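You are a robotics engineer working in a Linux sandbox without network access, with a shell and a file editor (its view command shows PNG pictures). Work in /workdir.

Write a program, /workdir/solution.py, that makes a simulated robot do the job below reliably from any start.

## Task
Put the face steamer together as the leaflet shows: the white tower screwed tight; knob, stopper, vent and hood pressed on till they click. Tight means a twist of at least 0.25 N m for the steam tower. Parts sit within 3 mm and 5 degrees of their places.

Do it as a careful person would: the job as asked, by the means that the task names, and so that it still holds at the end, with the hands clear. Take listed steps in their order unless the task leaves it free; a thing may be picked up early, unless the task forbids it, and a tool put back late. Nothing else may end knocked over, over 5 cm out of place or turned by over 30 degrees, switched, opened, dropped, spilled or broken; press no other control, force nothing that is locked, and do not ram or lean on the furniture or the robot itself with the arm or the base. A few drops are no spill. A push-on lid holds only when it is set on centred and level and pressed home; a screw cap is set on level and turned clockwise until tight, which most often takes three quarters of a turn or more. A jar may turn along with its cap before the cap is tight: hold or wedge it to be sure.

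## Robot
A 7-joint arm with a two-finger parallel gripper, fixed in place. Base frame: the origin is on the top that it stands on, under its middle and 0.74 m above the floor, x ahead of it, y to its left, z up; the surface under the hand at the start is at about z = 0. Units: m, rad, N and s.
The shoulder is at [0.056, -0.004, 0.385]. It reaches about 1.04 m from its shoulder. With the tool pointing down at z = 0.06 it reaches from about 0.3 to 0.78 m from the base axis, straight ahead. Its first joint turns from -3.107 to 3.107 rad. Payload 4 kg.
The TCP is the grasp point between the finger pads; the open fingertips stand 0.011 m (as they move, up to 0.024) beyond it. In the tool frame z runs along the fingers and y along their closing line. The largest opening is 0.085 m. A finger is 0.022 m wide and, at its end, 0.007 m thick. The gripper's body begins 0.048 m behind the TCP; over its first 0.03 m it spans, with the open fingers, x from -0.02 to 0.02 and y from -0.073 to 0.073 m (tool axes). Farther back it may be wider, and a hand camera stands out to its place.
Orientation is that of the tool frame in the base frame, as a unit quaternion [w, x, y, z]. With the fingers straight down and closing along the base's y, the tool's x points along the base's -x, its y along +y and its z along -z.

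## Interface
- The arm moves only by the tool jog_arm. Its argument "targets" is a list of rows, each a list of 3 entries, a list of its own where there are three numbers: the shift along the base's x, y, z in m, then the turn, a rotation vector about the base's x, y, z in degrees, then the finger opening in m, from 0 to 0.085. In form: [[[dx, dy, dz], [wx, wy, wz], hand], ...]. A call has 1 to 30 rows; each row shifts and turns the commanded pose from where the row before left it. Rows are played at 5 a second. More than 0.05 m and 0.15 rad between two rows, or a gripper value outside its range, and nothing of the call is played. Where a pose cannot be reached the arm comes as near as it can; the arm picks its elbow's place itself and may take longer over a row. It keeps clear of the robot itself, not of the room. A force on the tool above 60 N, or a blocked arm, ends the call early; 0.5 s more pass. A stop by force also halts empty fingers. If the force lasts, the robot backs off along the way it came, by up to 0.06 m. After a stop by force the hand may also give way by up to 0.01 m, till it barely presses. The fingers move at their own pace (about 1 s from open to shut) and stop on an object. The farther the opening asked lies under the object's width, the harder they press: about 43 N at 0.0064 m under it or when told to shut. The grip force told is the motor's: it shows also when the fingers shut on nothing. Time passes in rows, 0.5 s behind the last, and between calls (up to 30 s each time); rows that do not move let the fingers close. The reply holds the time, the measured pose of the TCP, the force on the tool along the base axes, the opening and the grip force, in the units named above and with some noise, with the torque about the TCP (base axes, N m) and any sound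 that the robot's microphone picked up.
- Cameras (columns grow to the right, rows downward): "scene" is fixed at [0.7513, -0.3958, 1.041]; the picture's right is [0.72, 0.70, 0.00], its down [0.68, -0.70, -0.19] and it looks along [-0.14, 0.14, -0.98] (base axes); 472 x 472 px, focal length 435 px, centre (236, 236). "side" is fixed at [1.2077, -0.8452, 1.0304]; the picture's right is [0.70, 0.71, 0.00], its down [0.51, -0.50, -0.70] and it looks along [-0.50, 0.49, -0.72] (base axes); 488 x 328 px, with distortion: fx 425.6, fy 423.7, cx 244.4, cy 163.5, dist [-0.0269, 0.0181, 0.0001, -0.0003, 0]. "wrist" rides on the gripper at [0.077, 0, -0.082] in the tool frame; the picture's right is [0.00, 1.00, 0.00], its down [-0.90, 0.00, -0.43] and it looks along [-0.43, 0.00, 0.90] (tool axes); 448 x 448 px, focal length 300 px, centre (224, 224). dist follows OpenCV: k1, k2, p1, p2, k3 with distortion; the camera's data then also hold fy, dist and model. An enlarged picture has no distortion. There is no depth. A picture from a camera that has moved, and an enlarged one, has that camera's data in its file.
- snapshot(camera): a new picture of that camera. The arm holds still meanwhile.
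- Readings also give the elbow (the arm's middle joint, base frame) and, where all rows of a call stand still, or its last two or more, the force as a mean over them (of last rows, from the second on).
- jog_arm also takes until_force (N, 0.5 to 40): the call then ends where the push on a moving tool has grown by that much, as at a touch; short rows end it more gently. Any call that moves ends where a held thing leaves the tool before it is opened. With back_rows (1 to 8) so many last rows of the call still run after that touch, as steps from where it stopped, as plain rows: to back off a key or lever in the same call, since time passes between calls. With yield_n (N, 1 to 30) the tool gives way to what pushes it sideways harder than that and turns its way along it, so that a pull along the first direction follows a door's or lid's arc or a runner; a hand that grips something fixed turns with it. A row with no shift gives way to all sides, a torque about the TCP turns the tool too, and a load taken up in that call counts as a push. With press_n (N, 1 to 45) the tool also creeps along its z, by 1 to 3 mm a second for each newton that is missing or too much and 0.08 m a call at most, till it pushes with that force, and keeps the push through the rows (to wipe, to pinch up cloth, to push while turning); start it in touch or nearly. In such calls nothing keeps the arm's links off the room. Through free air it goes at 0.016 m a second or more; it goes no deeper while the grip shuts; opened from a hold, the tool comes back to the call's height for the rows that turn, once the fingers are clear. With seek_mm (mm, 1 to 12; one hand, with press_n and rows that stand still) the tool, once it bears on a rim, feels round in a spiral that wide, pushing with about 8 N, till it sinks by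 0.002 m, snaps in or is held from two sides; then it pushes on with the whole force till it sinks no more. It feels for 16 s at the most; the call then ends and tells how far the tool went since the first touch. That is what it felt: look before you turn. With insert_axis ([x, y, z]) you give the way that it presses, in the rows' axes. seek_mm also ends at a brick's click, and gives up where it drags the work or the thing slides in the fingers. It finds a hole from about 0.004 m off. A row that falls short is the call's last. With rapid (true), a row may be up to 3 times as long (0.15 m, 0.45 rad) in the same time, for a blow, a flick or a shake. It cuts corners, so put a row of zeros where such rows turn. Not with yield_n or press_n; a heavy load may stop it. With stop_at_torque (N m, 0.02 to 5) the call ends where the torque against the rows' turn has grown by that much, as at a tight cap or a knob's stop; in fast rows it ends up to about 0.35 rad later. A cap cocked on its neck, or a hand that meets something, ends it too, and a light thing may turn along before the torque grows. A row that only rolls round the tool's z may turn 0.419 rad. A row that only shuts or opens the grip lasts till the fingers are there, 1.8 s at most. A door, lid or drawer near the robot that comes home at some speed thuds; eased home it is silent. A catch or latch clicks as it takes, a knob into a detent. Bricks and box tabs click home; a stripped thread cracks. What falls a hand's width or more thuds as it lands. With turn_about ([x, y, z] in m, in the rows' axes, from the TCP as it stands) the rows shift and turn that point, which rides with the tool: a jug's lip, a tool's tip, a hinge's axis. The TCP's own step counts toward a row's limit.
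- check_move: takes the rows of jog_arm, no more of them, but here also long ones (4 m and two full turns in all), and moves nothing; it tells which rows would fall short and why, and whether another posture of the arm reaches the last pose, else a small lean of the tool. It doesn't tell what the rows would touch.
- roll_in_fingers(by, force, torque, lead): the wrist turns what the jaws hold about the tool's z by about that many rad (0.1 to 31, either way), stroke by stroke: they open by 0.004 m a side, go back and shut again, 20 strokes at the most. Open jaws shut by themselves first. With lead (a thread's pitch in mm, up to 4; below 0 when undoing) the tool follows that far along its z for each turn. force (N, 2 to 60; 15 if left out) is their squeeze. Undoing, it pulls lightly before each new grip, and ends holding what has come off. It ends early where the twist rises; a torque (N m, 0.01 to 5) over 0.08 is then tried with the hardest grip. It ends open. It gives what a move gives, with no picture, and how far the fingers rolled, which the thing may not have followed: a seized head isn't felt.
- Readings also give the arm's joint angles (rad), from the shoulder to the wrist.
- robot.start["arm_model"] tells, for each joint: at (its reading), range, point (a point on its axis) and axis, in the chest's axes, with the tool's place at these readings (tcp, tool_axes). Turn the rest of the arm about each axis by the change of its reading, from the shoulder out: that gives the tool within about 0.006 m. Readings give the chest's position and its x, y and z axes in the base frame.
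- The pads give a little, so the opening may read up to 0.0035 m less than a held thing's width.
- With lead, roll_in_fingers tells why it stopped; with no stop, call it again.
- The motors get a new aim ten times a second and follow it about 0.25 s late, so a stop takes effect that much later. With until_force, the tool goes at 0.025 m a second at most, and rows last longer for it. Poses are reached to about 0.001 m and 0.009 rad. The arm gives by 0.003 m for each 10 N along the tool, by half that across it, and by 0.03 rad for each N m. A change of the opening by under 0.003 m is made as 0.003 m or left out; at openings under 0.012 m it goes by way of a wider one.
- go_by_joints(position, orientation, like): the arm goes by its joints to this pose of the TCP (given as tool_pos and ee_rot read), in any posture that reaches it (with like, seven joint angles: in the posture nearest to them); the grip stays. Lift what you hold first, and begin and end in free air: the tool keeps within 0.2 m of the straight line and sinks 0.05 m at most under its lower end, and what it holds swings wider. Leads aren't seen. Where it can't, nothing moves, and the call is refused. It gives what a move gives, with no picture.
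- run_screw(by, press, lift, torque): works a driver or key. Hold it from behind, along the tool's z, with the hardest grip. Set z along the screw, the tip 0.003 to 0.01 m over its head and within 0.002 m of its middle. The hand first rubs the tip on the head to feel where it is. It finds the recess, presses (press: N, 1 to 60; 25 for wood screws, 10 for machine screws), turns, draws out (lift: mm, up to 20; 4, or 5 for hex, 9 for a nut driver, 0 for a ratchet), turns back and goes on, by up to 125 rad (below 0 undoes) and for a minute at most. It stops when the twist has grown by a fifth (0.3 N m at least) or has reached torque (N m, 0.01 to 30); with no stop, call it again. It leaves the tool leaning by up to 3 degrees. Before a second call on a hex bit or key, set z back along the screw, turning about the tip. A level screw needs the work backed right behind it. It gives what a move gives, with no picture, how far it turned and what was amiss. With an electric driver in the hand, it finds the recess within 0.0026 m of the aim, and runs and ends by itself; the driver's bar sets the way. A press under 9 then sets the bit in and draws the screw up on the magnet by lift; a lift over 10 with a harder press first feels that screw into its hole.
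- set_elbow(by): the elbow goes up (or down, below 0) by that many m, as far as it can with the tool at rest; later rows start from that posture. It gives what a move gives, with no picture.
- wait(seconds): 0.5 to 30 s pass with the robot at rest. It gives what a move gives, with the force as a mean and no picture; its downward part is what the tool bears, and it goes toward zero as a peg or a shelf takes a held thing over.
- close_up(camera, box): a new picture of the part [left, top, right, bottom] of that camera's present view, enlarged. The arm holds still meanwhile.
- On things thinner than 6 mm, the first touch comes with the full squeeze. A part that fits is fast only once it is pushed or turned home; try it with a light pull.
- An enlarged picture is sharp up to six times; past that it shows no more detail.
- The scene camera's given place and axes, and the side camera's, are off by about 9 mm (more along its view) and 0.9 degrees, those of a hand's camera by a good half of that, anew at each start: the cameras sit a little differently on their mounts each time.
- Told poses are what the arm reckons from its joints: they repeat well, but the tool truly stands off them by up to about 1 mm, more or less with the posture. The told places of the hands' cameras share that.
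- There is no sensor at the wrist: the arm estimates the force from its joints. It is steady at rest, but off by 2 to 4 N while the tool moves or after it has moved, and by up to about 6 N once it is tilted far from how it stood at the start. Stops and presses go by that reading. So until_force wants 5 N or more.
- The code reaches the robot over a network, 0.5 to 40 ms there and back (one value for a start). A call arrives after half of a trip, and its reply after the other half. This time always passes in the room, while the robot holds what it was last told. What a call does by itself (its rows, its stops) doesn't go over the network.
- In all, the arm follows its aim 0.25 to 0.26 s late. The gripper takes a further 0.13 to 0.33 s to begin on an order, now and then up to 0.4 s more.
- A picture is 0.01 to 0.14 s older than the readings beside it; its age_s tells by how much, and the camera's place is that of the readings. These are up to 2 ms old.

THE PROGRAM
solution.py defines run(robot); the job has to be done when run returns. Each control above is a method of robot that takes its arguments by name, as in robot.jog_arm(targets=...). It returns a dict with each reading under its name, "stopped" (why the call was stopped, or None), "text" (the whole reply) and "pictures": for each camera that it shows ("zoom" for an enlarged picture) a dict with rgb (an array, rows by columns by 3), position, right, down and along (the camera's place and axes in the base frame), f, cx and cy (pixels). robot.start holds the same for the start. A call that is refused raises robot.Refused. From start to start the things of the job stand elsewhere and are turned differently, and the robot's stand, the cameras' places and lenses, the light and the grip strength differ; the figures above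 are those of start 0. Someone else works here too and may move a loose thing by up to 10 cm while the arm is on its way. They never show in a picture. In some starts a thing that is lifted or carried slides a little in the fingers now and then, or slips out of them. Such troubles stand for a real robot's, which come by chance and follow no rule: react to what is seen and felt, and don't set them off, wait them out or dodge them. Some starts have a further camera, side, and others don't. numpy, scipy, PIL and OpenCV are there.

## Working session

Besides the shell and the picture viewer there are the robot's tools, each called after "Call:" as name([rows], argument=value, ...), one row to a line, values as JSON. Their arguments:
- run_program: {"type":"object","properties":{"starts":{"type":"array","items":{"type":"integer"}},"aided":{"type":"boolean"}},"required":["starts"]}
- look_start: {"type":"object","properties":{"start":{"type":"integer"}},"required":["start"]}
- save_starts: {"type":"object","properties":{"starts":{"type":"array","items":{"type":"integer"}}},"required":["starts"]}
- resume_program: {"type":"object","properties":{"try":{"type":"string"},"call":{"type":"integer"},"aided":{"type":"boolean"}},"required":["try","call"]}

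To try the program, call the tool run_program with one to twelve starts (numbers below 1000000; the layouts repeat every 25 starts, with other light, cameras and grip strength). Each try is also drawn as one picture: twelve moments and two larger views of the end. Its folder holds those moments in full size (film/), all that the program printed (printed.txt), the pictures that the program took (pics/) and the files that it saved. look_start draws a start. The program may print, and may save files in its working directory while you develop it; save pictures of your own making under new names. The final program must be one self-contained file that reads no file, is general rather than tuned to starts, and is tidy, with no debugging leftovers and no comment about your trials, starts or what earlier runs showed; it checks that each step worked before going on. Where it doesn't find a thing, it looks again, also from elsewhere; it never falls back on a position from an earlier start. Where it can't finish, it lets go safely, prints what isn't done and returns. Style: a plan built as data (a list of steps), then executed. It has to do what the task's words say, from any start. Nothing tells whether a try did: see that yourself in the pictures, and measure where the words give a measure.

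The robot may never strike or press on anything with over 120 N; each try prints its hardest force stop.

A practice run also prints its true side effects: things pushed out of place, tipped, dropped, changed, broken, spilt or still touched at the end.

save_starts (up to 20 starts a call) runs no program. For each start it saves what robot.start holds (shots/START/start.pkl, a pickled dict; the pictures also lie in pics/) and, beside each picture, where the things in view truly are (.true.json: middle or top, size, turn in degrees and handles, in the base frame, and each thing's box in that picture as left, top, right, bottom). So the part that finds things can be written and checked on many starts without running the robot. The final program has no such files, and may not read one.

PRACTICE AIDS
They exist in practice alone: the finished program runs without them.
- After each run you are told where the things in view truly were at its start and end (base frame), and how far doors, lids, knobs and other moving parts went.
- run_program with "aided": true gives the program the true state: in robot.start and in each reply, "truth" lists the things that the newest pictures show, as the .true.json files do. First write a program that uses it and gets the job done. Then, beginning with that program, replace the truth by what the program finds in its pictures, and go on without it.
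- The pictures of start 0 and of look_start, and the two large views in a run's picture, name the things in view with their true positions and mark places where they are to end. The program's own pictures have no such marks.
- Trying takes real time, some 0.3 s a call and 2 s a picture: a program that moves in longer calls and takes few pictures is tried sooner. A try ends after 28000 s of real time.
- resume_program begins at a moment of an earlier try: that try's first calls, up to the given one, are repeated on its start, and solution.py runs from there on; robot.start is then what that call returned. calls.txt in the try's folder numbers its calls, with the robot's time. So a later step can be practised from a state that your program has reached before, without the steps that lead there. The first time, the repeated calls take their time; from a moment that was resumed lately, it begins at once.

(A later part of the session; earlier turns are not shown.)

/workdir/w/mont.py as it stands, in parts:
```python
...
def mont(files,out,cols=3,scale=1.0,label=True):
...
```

View /workdir/w/a.png

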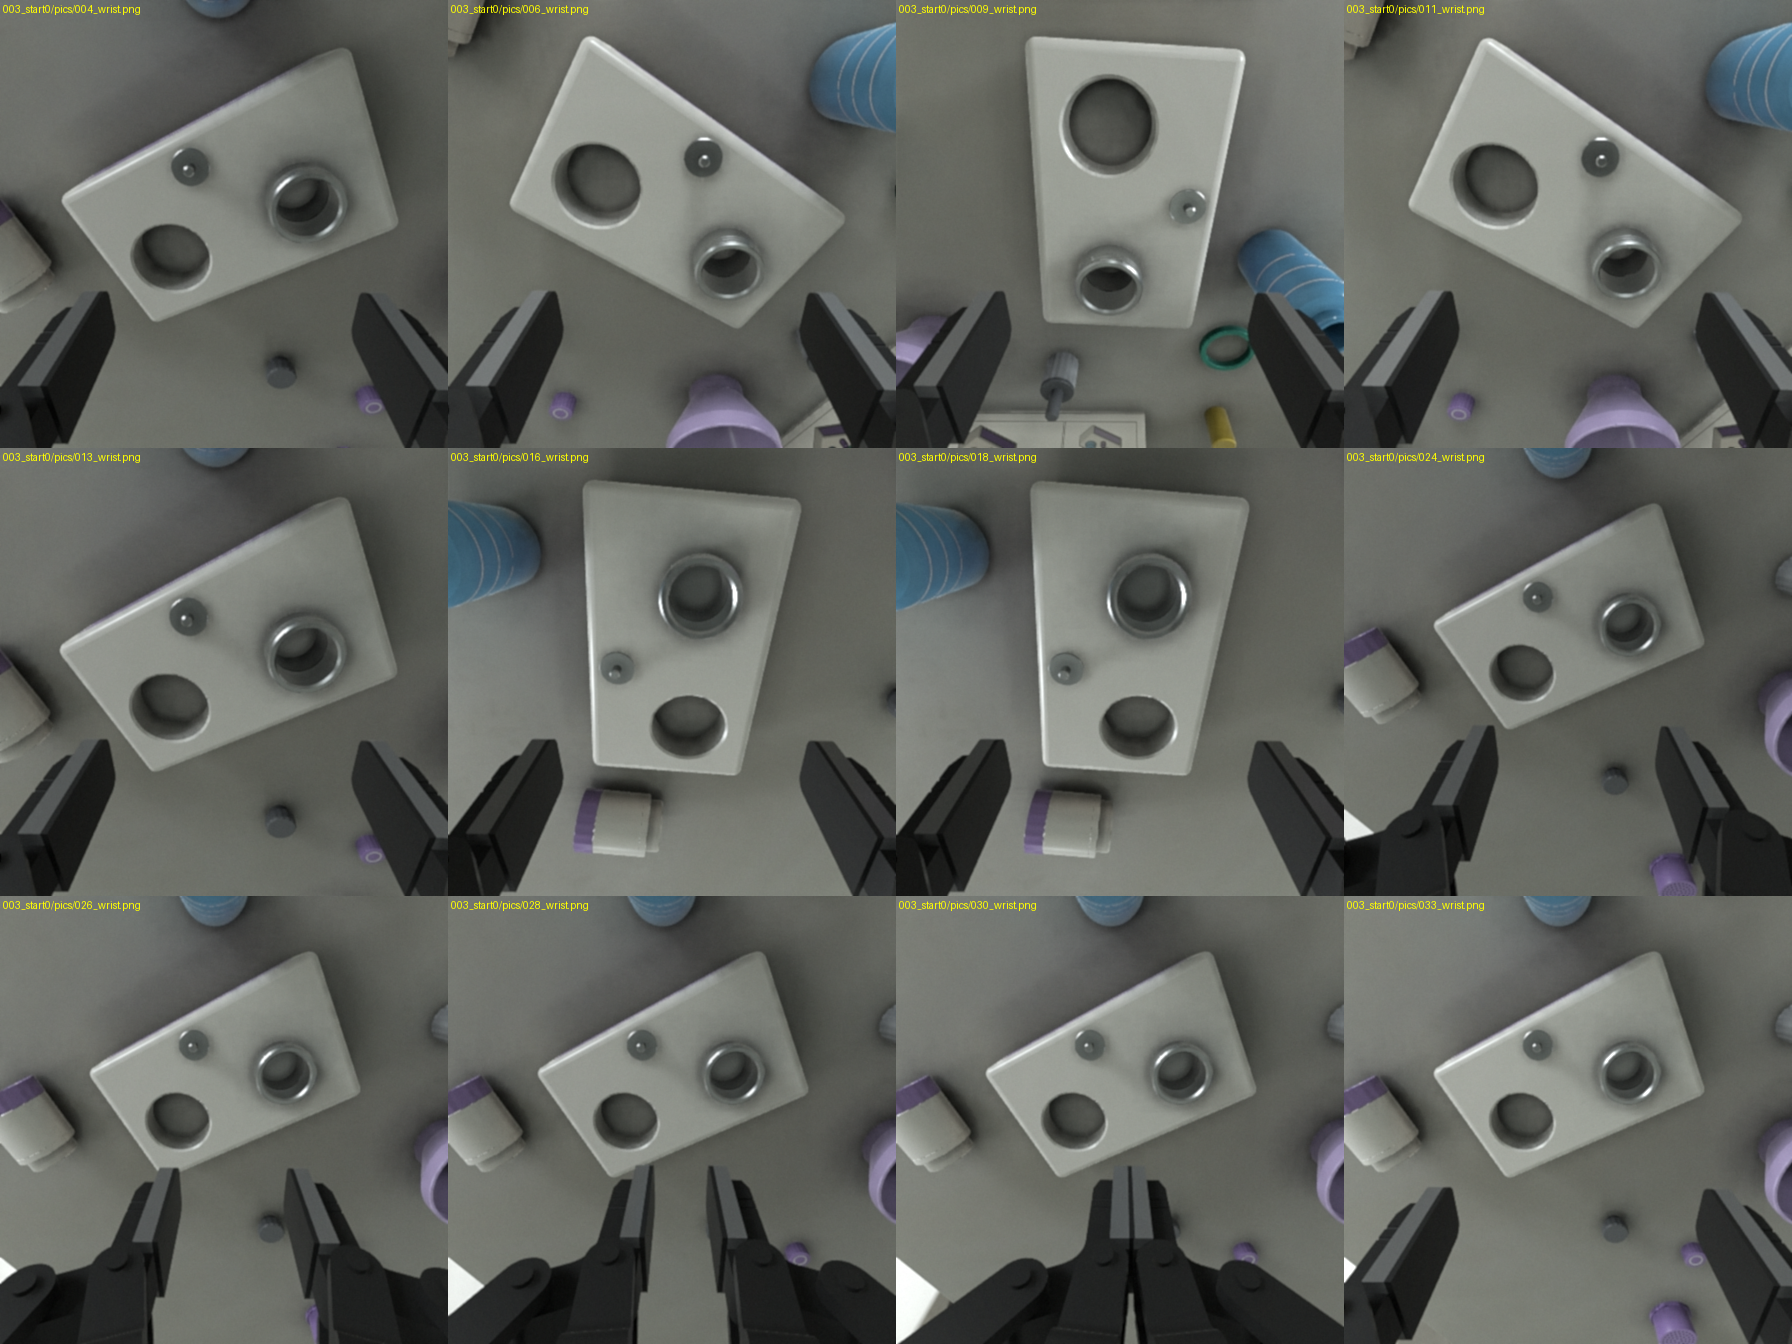

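```bash
cd /workdir; cat > w/lib0.py <<'E'
import numpy as np, time, pickle
from scipy.spatial.transform import Rotation as Ro
def rot(q): return Ro.from_quat(list(q[1:])+[q[0]]).as_matrix()
def quat(R): q=Ro.from_matrix(R).as_quat(); return [q[3],q[0],q[1],q[2]]
def Rz(a): c,s=np.cos(a),np.sin(a); return np.array([[c,-s,0],[s,c,0],[0,0,1.]])
def Ry(a): c,s=np.cos(a),np.sin(a); return np.array([[c,0,s],[0,1,0],[-s,0,c]])
FLIP=np.diag([1.,-1,-1]); D=np.radians
def tool(h,lean=0): return Rz(h)@Ry(-lean)@FLIP
SH=np.array([0.06,0,0.385]); L1,L2,L3=0.4208,0.3143,0.3095
def wrap(a): return (a+np.pi)%(2*np.pi)-np.pi
def bearing(p): return np.arctan2(p[1],p[0]-0.06)
def ik(p,R):
    W=p-L3*R[:,2]-SH; d=np.linalg.norm(W)
    if not 0.25<d<0.73: return None
    q1=np.arctan2(W[1],W[0]); q4=np.arccos((d*d-L1*L1-L2*L2)/(2*L1*L2))
    q2=np.arctan2(np.hypot(W[0],W[1]),W[2])-np.arctan2(L2*np.sin(q4),L1+L2*np.cos(q4))
    M=(Rz(q1)@Ry(q2+q4)).T@R@Rz(np.pi)
    a,b,c=Ro.from_matrix(M).as_euler('ZYZ')
    if abs(a)>np.pi/2: a,b,c=wrap(a+np.pi),-b,wrap(c+np.pi)
    return np.array([q1,q2,0,q4,-a,b,-c])
def split(p,R):
    b=bearing(p); M=Rz(-b)@R@FLIP; z=M[:,2]
    ax=np.cross([0,0,1],z); s=np.linalg.norm(ax); sw=ax/max(s,1e-9)*np.arctan2(s,z[2])
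    T=Ro.from_rotvec(-sw).as_matrix()@M
    return np.array([b,np.hypot(p[0]-0.06,p[1]),p[2],sw[0],sw[1],np.arctan2(T[1,0],T[0,0])])
def join(v):
    return np.array([0.06+v[1]*np.cos(v[0]),v[1]*np.sin(v[0]),v[2]]), Rz(v[0])@Ro.from_rotvec([v[3],v[4],0]).as_matrix()@Rz(v[5])@FLIP
CAM=np.array([0.077,0,-0.082]); LOOK=np.array([-0.43,0,0.903])
class A:
    def __init__(s,robot):
        s.r=robot; s.last=robot.start; s.gap=min(0.085,robot.start['finger_gap']); s.T={}; s.log=[]; s.upd(robot.start); s.sync()
    def upd(s,r):
        s.T.update({t['name'].split()[-1]:t for t in r.get('truth',[])})
    def sync(s): s.cp,s.cR=s.p,s.R
    @property
    def p(s): return np.array(s.last['tool_pos'])
    @property
    def R(s): return rot(s.last['ee_rot'])
    def follow(s,poses,**k):
        for i in range(0,len(poses),30):
            rows=[]
            for p,R in poses[i:i+30]:
                rows.append([list(p-s.cp),list(Ro.from_matrix(R@s.cR.T).as_rotvec(degrees=True)),s.gap]); s.cp,s.cR=p,R
            s.last=s.r.jog_arm(targets=rows,**k); s.upd(s.last)
            if s.last['stopped'] or (np.linalg.norm(s.p-s.cp)>0.004 and not k): s.show('SHORT'); s.sync(); break
        return s.last
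    def line(s,p,R=None,gap=None,step=0.04,**k):
        if gap is not None: s.gap=gap
        d=np.array(p)-s.cp; w=Ro.from_matrix(R@s.cR.T).as_rotvec() if R is not None else np.zeros(3)
        n=int(max(1,np.ceil(np.linalg.norm(d)/step),np.ceil(np.linalg.norm(w)/0.14)))
        return s.follow([(s.cp+d*t,Ro.from_rotvec(w*t).as_matrix()@s.cR) for t in np.arange(1,n+1)/n],**k)
    def swing(s,p,R):
        a,b=split(s.cp,s.cR),split(np.array(p),R)
        P=[join(a+(b-a)*t) for t in np.linspace(0,1,41)]
        m=max(max(np.linalg.norm(u[0]-v[0])/0.045,Ro.from_matrix(u[1]@v[1].T).magnitude()/0.135) for u,v in zip(P,P[1:]))*40
        n=int(m)+1
        return s.follow([join(a+(b-a)*t) for t in np.arange(1,n+1)/n])
    def home(s,p,R):
        s.last=s.r.go_by_joints(position=list(p),orientation=quat(R),like=list(ik(np.array(p),R))); s.sync()
    def show(s,tag=''):
        l=s.last; std=('time_s','tool_pos','ee_rot','contact_force','wrist_torque','finger_gap','grip_force','joint','elbow','chest')
        print(tag,'t',l['time_s'],'p',l['tool_pos'],'F',l['contact_force'],'M',l['wrist_torque'],'gap',l['finger_gap'],l['grip_force'],'q',np.round(l['joint angles'],2),l['stopped'],[x for x in l['text'].split('\n') if not x.startswith(std)])
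    def pic(s,tag,box=None,cam='wrist'):
        r=s.r.snapshot(camera=cam) if box is None else s.r.close_up(camera=cam,box=[float(x) for x in box]); s.upd(r)
        P=list(r['pictures'].values())[0]; P=dict(P); P.update(tag=tag,cam=cam,p=s.p,R=s.R,gap=s.last['finger_gap'],truth=dict(s.T)); s.log.append(P); return P
    def zoom(s,tag,X,size,cam='wrist'):
        if cam=='wrist':
            c=s.R.T@(np.array(X)-s.p)-CAM; u=c[1]; v=c@np.array([-0.903,0,-0.43]); w=c@LOOK; f,cx,cy=299.5,224,224
        else:
            P=s.r.start['pictures'][cam]; c=np.array(X)-P['position']; u,v,w=c@P['right'],c@P['down'],c@P['along']; f,cx,cy=P['f'],P['cx'],P['cy']
        h=min(220,max(37,f*size/w)); x=np.clip(cx+f*u/w,h,2*cx-h); y=np.clip(cy+f*v/w,h,2*cy-h)
        return s.pic(tag,[x-h,y-h,x+h,y+h],cam)
    def save(s): pickle.dump(s.log,open('log.pkl','wb'))
E
cat w/lib0.py > solution.py; cat >> solution.py <<'E'
def run(robot):
    a=A(robot); T=a.T
    b=np.array(T['base']['centre'])
    a.line(a.cp+[0,0,0.4-a.cp[2]]); a.home([b[0],b[1],0.35],tool(bearing(b))); a.show('home'); print(ik(a.p,a.R))
    b[2]=0.05
    for h,lean,d in [(0,0,0.22),(70,0,0.22),(140,0,0.22),(70,25,0.3),(0,35,0.25),(-70,-20,0.25),(-140,0,0.22),(-70,0,0.35)]:
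        R=tool(bearing(b)+D(h),D(lean)); p=b-R@(CAM+d*LOOK); a.swing(p,R); a.show(h); print(np.round(ik(p,R),2), np.round(a.p-p,4)); a.pic('base'); a.zoom('base',b,0.11)
    for n in ['base','knob','filter','seal','tower','cup','wick','tank','stopper','vent','hood']:
        c=np.array(T[n]['centre']); got=0; used=[]
        for h in (0,30,-30,60,-60,90,-90,120,-120):
            R=tool(bearing(c)+D(h),D(-45)); p=c+Rz(bearing(c)+D(h))@[0.25,0,0]; p[2]=0.125; p=p-R@CAM
            q=ik(p,R)
            if q is None or abs(q[5])>1.9 or abs(q[6])>2.6 or any(abs(h-u)<80 for u in used): continue
            L=np.array(T['leaflet']['centre']); 
            if min(np.linalg.norm((p-R[:,2]*k-L)[:2]) for k in (0,0.15,0.3))<0.3: continue
            a.line(a.cp+[0,0,0.2-a.cp[2]]); a.swing(p+[0,0,0.08],R); a.line(p); a.show(n); a.zoom(n,c,max(T[n]['size'])*0.75); used.append(h)
            if len(used)==2: break
        R=tool(bearing(c),D(10 if np.hypot(*c[:2])>0.6 else 0)); p=c-R@(CAM+0.25*LOOK); 
        if n=='stopper': p[2]+=0.12
        if ik(p,R) is not None:
            a.line(a.cp+[0,0,0.2-a.cp[2]]); a.swing(p,R); a.zoom(n,c,max(T[n]['size'])*0.75)
    a.save()
E
```

```text
(no output)
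```

Call:
run_program(starts=[8], aided=true)

```text
start 8: the program ran to its end; ended at 185 s after 128 calls; force stops 0; side effects: none; picture: runs/004_start8/film.png
truly, at the start (base frame, m): steamer base middle [0.532, 0.111, 0.036], turned -135.0 degrees; scale filter middle [0.756, 0.123, 0.029], turned 51.0 degrees; teal boiler seal middle [0.594, 0.431, 0.004], turned 135.0 degrees; aroma cup middle [0.589, 0.309, 0.015], turned 42.0 degrees; lemon scent wick middle [0.675, 0.121, 0.018], turned -15.0 degrees; blue water tank middle [0.345, -0.03, 0.046], turned -35.0 degrees; timer knob middle [0.297, 0.067, 0.008], turned 9.0 degrees; steam tower middle [0.667, 0.229, 0.027], turned -103.0 degrees; purple steam vent middle [0.582, -0.001, 0.018], turned -63.0 degrees; steam hood middle [0.401, 0.267, 0.033], turned 41.0 degrees; tank stopper middle [0.322, -0.176, 0.01], turned 154.0 degrees; steamer leaflet middle [0.576, -0.251, 0.133], turned -131.0 degrees
truly, at the end (base frame, m): steamer base middle [0.532, 0.111, 0.036], turned -135.0 degrees; scale filter middle [0.756, 0.123, 0.029], turned 51.0 degrees; teal boiler seal middle [0.594, 0.431, 0.004], turned 135.0 degrees; aroma cup middle [0.589, 0.309, 0.015], turned 42.0 degrees; lemon scent wick middle [0.675, 0.121, 0.018], turned -15.0 degrees; blue water tank middle [0.345, -0.03, 0.046], turned -35.0 degrees; timer knob middle [0.297, 0.067, 0.008], turned 9.0 degrees; steam tower middle [0.667, 0.229, 0.027], turned -103.0 degrees; purple steam vent middle [0.582, -0.001, 0.018], turned -63.0 degrees; steam hood middle [0.401, 0.267, 0.033], turned 41.0 degrees; tank stopper middle [0.322, -0.176, 0.01], turned 154.0 degrees

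knob t 44.8 p [0.4296, 0.1038, 0.1225] F [0.2, 0.3, -1.4] M [-0.16, 0.27, -0.14] gap 0.0851 0.1 q [ 0.4   1.14  0.26  1.24 -0.18  1.58  0.16] None []
knob t 49.9 p [0.2594, 0.1985, 0.122] F [0.0, -0.9, 0.4] M [0.05, 0.01, 0.08] gap 0.0851 0.0 q [1.24 0.92 0.   1.9  0.48 1.05 0.22] None []
filter t 59.9 p [0.6678, 0.2277, 0.1231] F [-0.2, -0.3, -1.3] M [-0.13, -0.16, 0.11] gap 0.0851 0.1 q [0.74 1.15 0.09 1.18 0.86 1.03 1.02] None []
seal t 71.5 p [0.4654, 0.4797, 0.1236] F [0.8, 0.5, -1.8] M [-0.04, -0.18, -0.05] gap 0.0851 0.0 q [1.22 1.11 0.   1.27 0.95 1.04 0.93] None []
seal t 81.4 p [0.616, 0.2944, 0.1227] F [-0.4, -0.7, -1.8] M [0.24, -0.06, 0.05] gap 0.0851 0.2 q [ 0.07  1.12 -0.12  1.26 -0.84  0.99 -0.97] None []
tower t 91.9 p [0.5609, 0.3147, 0.1219] F [-0.3, -0.8, -1.7] M [-0.01, -0.24, 0.16] gap 0.0851 0.1 q [0.98 1.06 0.09 1.42 0.91 0.96 0.86] None []
cup t 102.1 p [0.5203, 0.4275, 0.1236] F [-0.1, -0.9, 0.4] M [0.09, 0.0, 0.01] gap 0.0851 0.1 q [1.06 1.4  0.04 0.54 0.63 1.64 0.95] None []
cup t 110.0 p [0.6586, 0.1896, 0.1244] F [1.5, 0.7, -0.7] M [-0.07, 0.3, 0.13] gap 0.0851 0.0 q [-0.02  1.4  -0.09  0.54 -0.57  1.63 -0.96] None []
wick t 119.4 p [0.6488, 0.2552, 0.1243] F [-0.3, -0.4, -0.1] M [-0.12, -0.04, 0.04] gap 0.0851 0.1 q [0.72 1.47 0.05 0.38 0.62 1.71 1.02] None []
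tank t 127.8 p [0.426, 0.0801, 0.1249] F [-0.6, -1.2, 0.0] M [0.03, 0.0, -0.07] gap 0.0851 0.0 q [ 0.46  1.05 -0.03  1.44  0.35  1.4   0.26] None []
SHORT t 134.2 p [0.265, -0.143, 0.2056] F [2.2, 0.1, -1.6] M [0.17, 0.19, 0.27] gap 0.0851 0.1 q [-1.01  0.65  0.44  2.26 -0.84  1.16 -0.04] None []
tank t 135.4 p [0.264, -0.1404, 0.1212] F [2.1, 0.6, -1.6] M [0.18, 0.09, 0.33] gap 0.0851 0.0 q [-1.06  0.9   0.37  2.27 -1.02  1.02  0.21] None []
stopper t 146.0 p [0.2447, -0.2894, 0.1216] F [1.7, -0.4, -1.9] M [0.25, 0.03, 0.32] gap 0.0851 0.0 q [-1.13  1.01  0.48  1.76 -0.83  1.36 -0.02] None []
stopper t 154.7 p [0.331, -0.0384, 0.1199] F [-0.3, -1.8, -0.6] M [0.06, 0.06, -0.08] gap 0.0851 0.1 q [0.7  0.89 0.19 2.22 0.78 0.71 0.2 ] None []
vent t 165.8 p [0.5816, 0.1377, 0.1194] F [-0.3, -1.3, 0.1] M [0.06, 0.01, -0.06] gap 0.0851 0.1 q [0.67 1.19 0.17 1.08 0.48 1.37 0.78] None []
hood t 175.2 p [0.3811, 0.4043, 0.1198] F [0.2, -1.7, -0.1] M [0.16, 0.06, -0.06] gap 0.0851 0.0 q [1.14 1.33 0.02 0.73 0.39 1.76 0.52] None []
hood t 181.2 p [0.5288, 0.217, 0.1205] F [-0.9, -0.2, -1.3] M [0.0, 0.07, -0.11] gap 0.0851 0.2 q [ 0.22  1.32  0.09  0.74 -0.48  1.78 -0.48] None []
```

```bash
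cd /workdir; head -22 runs/004_start8/printed.txt | cut -c1-220; cat > w/t.py <<'E'
import pickle,sys; sys.path.insert(0,'w'); from mont import mont
L=pickle.load(open('runs/004_start8/log.pkl','rb'))
print([(i,l['tag']) for i,l in enumerate(L)])
mont([l['rgb'] for l in L[16:32]],'w/a.png',4)
mont([l['rgb'] for l in L[32:]],'w/b.png',4)
E
python3 w/t.py
```

```text
home t 9.8 p [0.5321, 0.1111, 0.3495] F [0.9, -1.4, -1.8] M [0.22, 0.11, 0.09] gap 0.0851 0.0 q [ 0.22  0.47 -0.01  1.44  0.    1.25 -0.  ] None []
[ 2.30829174e-01  4.65643914e-01  0.00000000e+00  1.43567135e+00
 -4.91228333e-04  1.24425220e+00 -2.06425548e-03]
0 t 11.4 p [0.5493, 0.115, 0.1667] F [0.5, -0.5, 0.5] M [0.09, 0.06, -0.06] gap 0.0851 0.0 q [ 0.22  0.73 -0.02  1.63  0.01  0.78  0.  ] None []
[0.23 0.73 0.   1.63 0.   0.78 0.  ] [ 0.0002 -0.      0.    ]
70 t 13.9 p [0.5338, 0.128, 0.1668] F [1.0, -0.6, 0.2] M [0.11, 0.04, -0.06] gap 0.0851 0.1 q [ 0.04  0.74 -0.34  1.66  0.32  0.79  0.92] None []
[0.26 0.71 0.   1.67 0.   0.76 1.19] [-0.0003 -0.0005  0.0001]
140 t 16.5 p [0.5165, 0.1186, 0.1673] F [0.0, 1.2, -1.7] M [-0.12, 0.09, -0.02] gap 0.0851 0.1 q [-0.16  0.8  -0.67  1.73  0.63  0.84  1.89] None []
[ 0.25  0.68  0.    1.74 -0.    0.72  2.42] [ 0.0002 -0.0003  0.0006]
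70 t 19.0 p [0.5277, 0.0787, 0.2446] F [0.9, -0.4, -1.6] M [0.14, 0.08, 0.02] gap 0.0851 0.1 q [-0.58  0.69 -0.72  1.74  0.    0.78  1.44] None []
[-0.11  0.57  0.    1.76 -0.57  0.9   1.95] [-0.0004  0.0002  0.0014]
0 t 21.6 p [0.4755, 0.0978, 0.1862] F [2.0, -0.1, -0.4] M [0.05, 0.13, 0.06] gap 0.0851 0.0 q [-0.14  0.58 -0.5   2.48 -0.48 -0.56  0.53] None []
[ 0.23  0.52  0.    2.49 -0.   -0.48 -0.  ] [-0.0006 -0.      0.001 ]
-70 t 24.5 p [0.5745, 0.0457, 0.1757] F [0.3, 0.0, -0.9] M [-0.12, 0.12, 0.03] gap 0.0851 0.1 q [ 0.17  0.9   0.46  1.35 -0.63  1.28 -0.53] None []
[-0.07  0.88  0.    1.34 -0.3   1.16 -0.76] [-0.0002 -0.0002  0.0011]
-140 t 27.1 p [0.5209, 0.0963, 0.1676] F [0.6, -1.1, -0.1] M [0.2, 0.06, 0.03] gap 0.0851 0.0 q [ 0.74  0.83  0.88  1.76 -0.78  0.94 -1.74] None []
[ 0.21  0.68  0.    1.74 -0.    0.72 -2.42] [-0.0006 -0.0006  0.0009]
-70 t 29.6 p [0.5719, 0.0495, 0.2846] F [0.1, 0.8, -0.5] M [-0.12, 0.09, -0.08] gap 0.0851 0.0 q [ 0.49  0.65  0.67  1.47 -0.41  1.17 -0.75] None []
[ 0.1   0.59  0.    1.45  0.    1.1  -1.09] [-0.0004 -0.      0.0006]
base t 36.8 p [0.5002, 0.2441, 0.1222] F [0.8, -0.8, 0.0] M [-0.01, 0.14, -0.08] gap 0.0851 0.1 q [0.96 1.13 0.19 1.24 0.46 1.3  0.72] None []
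knob t 44.8 p [0.4296, 0.1038, 0.1225] F [0.2, 0.3, -1.4] M [-0.16, 0.27, -0.14] gap 0.0851 0.1 q [ 0.4   1.14  0.26  1.24 -0.18  1.58  0.16] None []
knob t 49.9 p [0.2594, 0.1985, 0.122] F [0.0, -0.9, 0.4] M [0.05, 0.01, 0.08] gap 0.0851 0.0 q [1.24 0.92 0.   1.9  0.48 1.05 0.22] None []
[(0, 'base'), (1, 'base'), (2, 'base'), (3, 'base'), (4, 'base'), (5, 'base'), (6, 'base'), (7, 'base'), (8, 'base'), (9, 'base'), (10, 'base'), (11, 'base'), (12, 'base'), (13, 'base'), (14, 'base'), (15, 'base'), (16, 'base'), (17, 'base'), (18, 'knob'), (19, 'knob'), (20, 'knob'), (21, 'filter'), (22, 'filter'), (23, 'seal'), (24, 'seal'), (25, 'seal'), (26, 'tower'), (27, 'tower'), (28, 'cup'), (29, 'cup'), (30, 'cup'), (31, 'wick'), (32, 'wick'), (33, 'tank'), (34, 'tank'), (35, 'tank'), (36, 'stopper'), (37, 'stopper'), (38, 'stopper'), (39, 'vent'), (40, 'vent'), (41, 'hood'), (42, 'hood'), (43, 'hood')]
```

View /workdir/w/a.png

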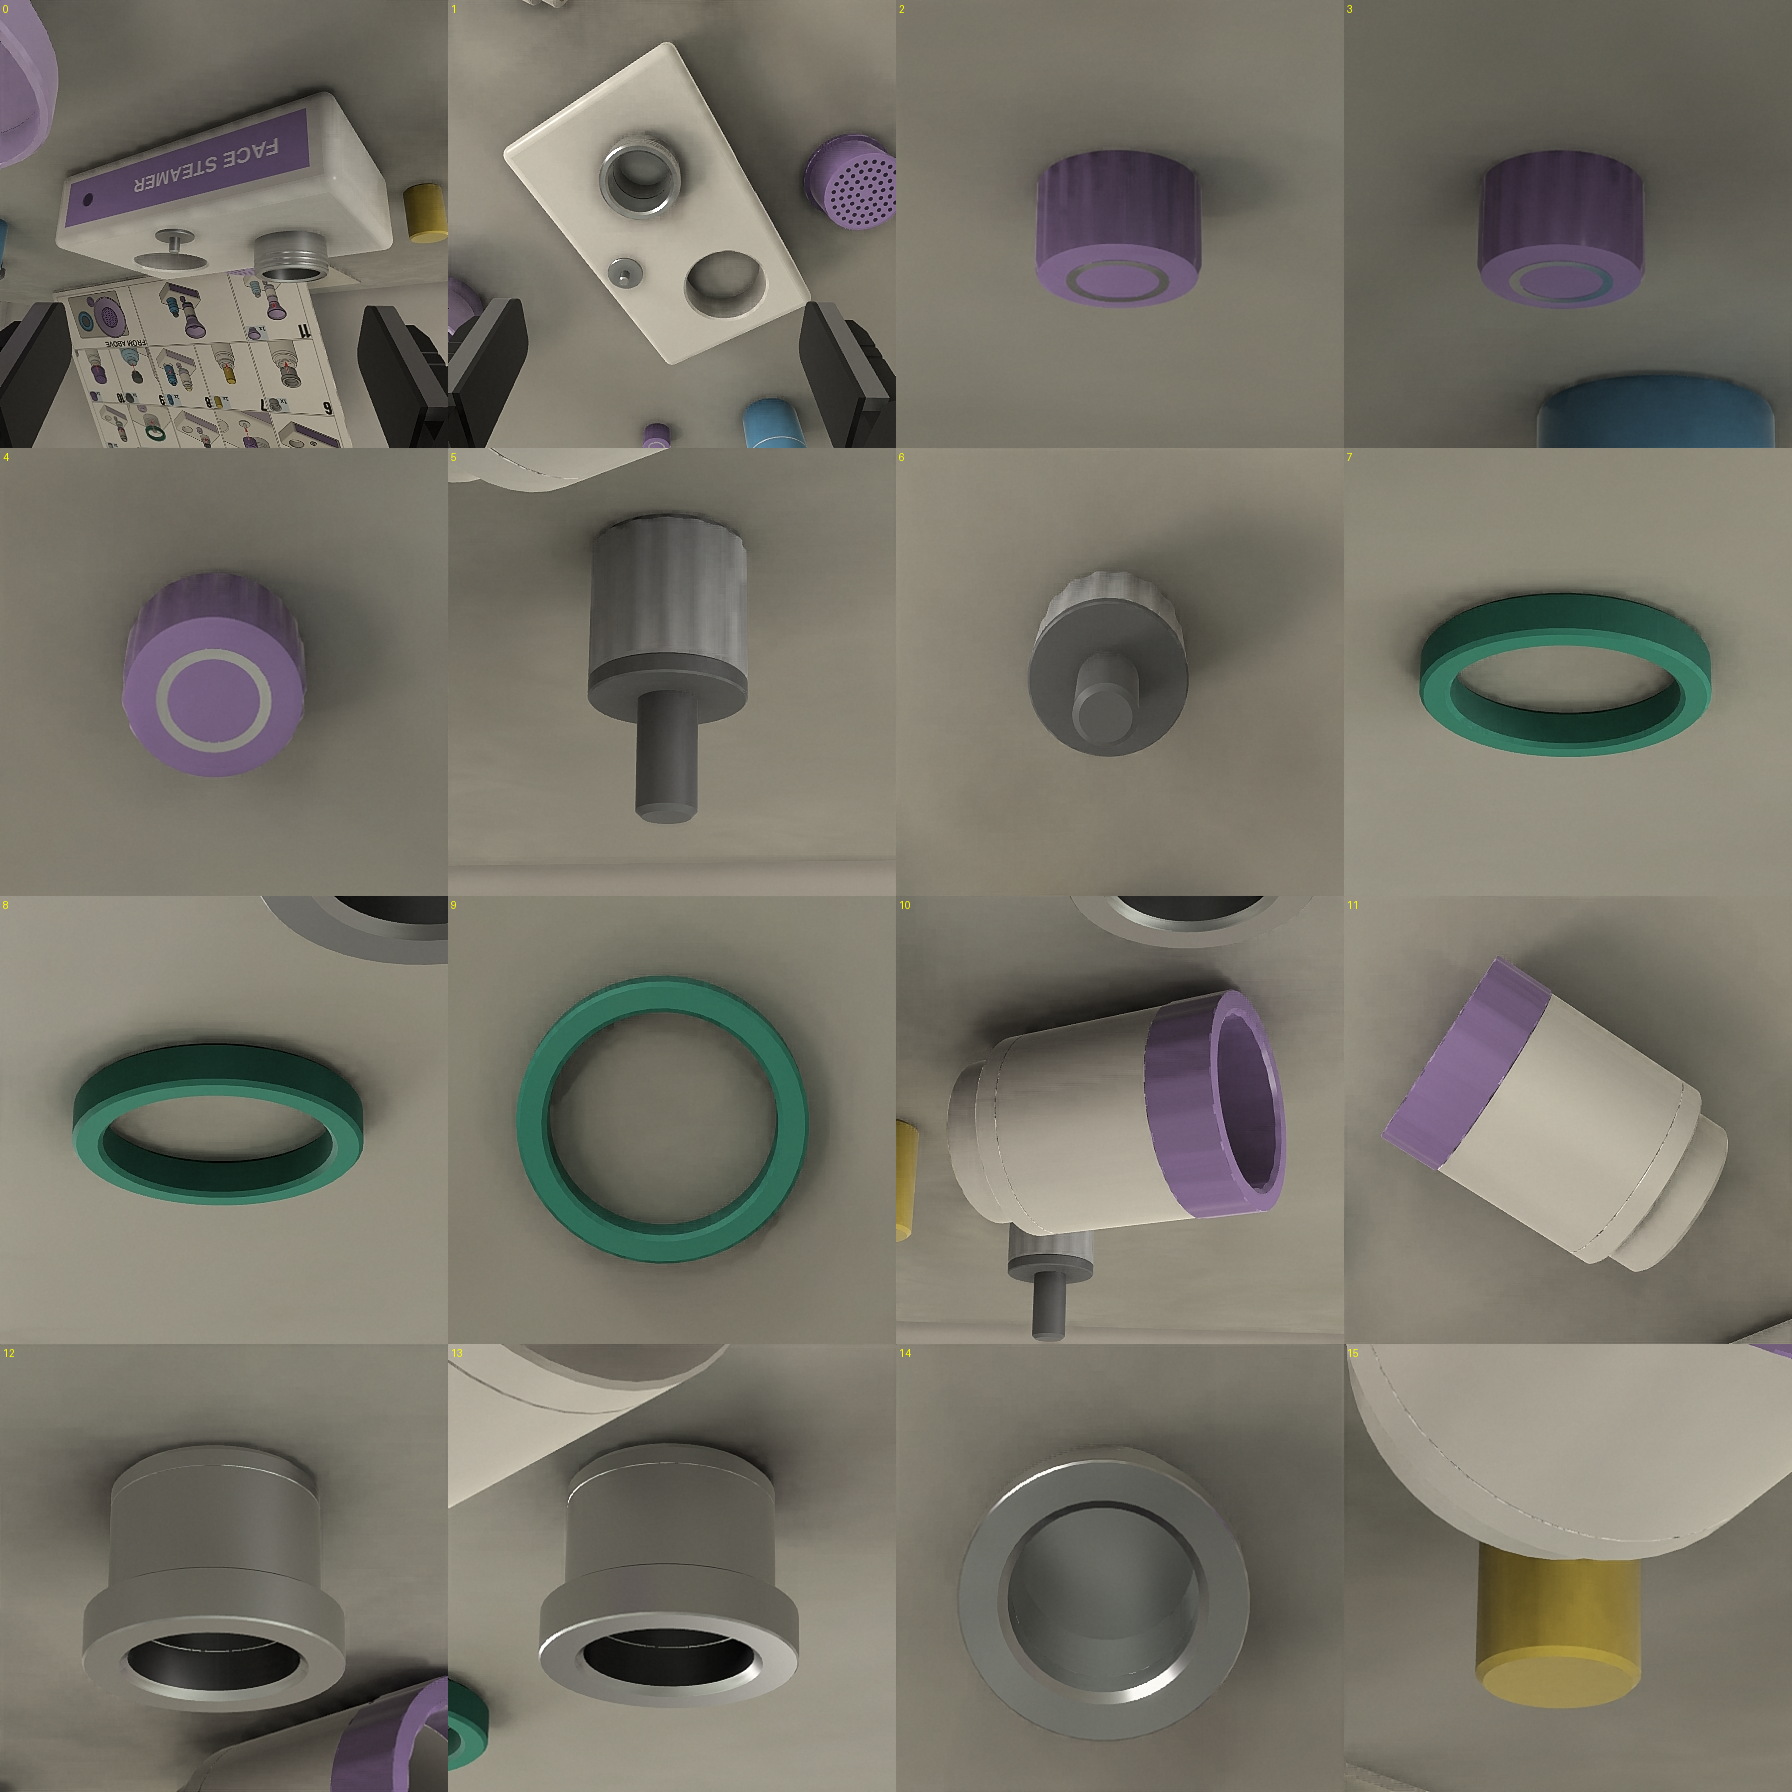

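View /workdir/w/b.png

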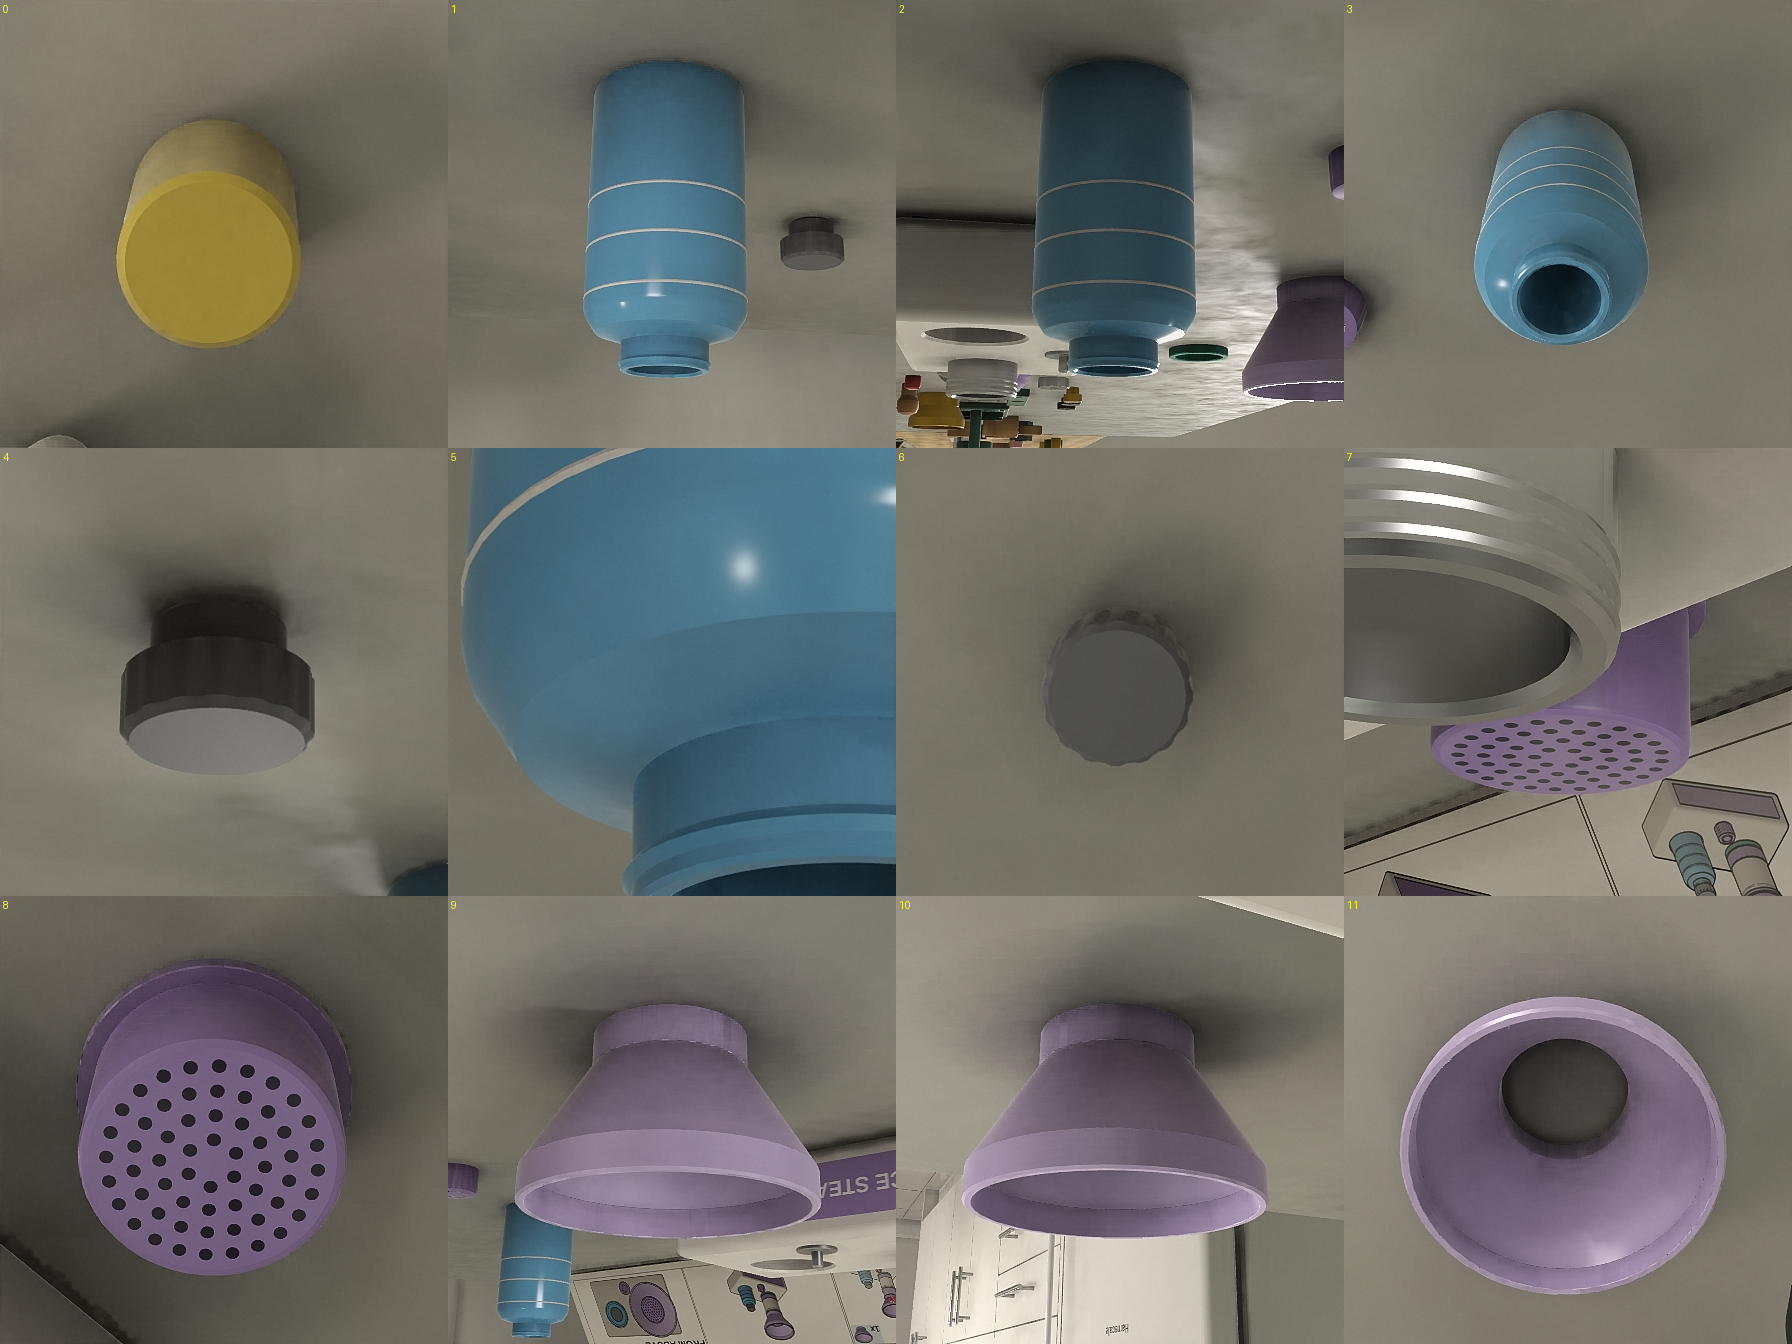

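```bash
cd /workdir; cat > w/t.py <<'E'
import pickle,sys,cv2; sys.path.insert(0,'w'); from mont import mont
from lib0 import *
L=pickle.load(open('runs/004_start8/log.pkl','rb'))
out=[]
for i in (1,3,15):
  for z in (0.045,):
    P=L[i]; t=P['truth']['base']
    x,y=np.meshgrid(np.arange(-440,440)/4000,-np.arange(-280,280)/4000)
    X=np.stack([x,y,0*x+z],-1)@Rz(D(t['yaw'])).T+[t['centre'][0],t['centre'][1],0]-P['position']
    w=X@P['along']; u=P['cx']+P['f']*(X@P['right'])/w; v=P['cy']+P['f']*(X@P['down'])/w
    out.append(cv2.remap(P['rgb'],u.astype('f4'),v.astype('f4'),cv2.INTER_CUBIC))
print({k:v for k,v in L[1].items() if k not in('rgb','truth')})
mont(out+[cv2.resize(L[16]['rgb'][60:300],None,fx=2,fy=2,interpolation=cv2.INTER_CUBIC)[::-1,::-1]],'w/a.png',2)
E
python3 w/t.py
```

```text
{'position': array([0.6235, 0.132 , 0.2487]), 'right': array([ 0.235 , -0.972 , -0.0019]), 'down': array([-0.8793, -0.2134,  0.4257]), 'along': array([-0.4142, -0.0985, -0.9048]), 'f': 448.7, 'cx': 224.0, 'cy': 222.4, 'age_s': 0.044, 'tag': 'base', 'cam': 'wrist', 'p': array([0.5493, 0.115 , 0.1667]), 'R': array([[ 0.97213353,  0.23435798,  0.0057221 ],
       [ 0.23434598, -0.97214953,  0.00269405],
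       [ 0.00619411, -0.00127802, -0.99998   ]]), 'gap': 0.0851}
```

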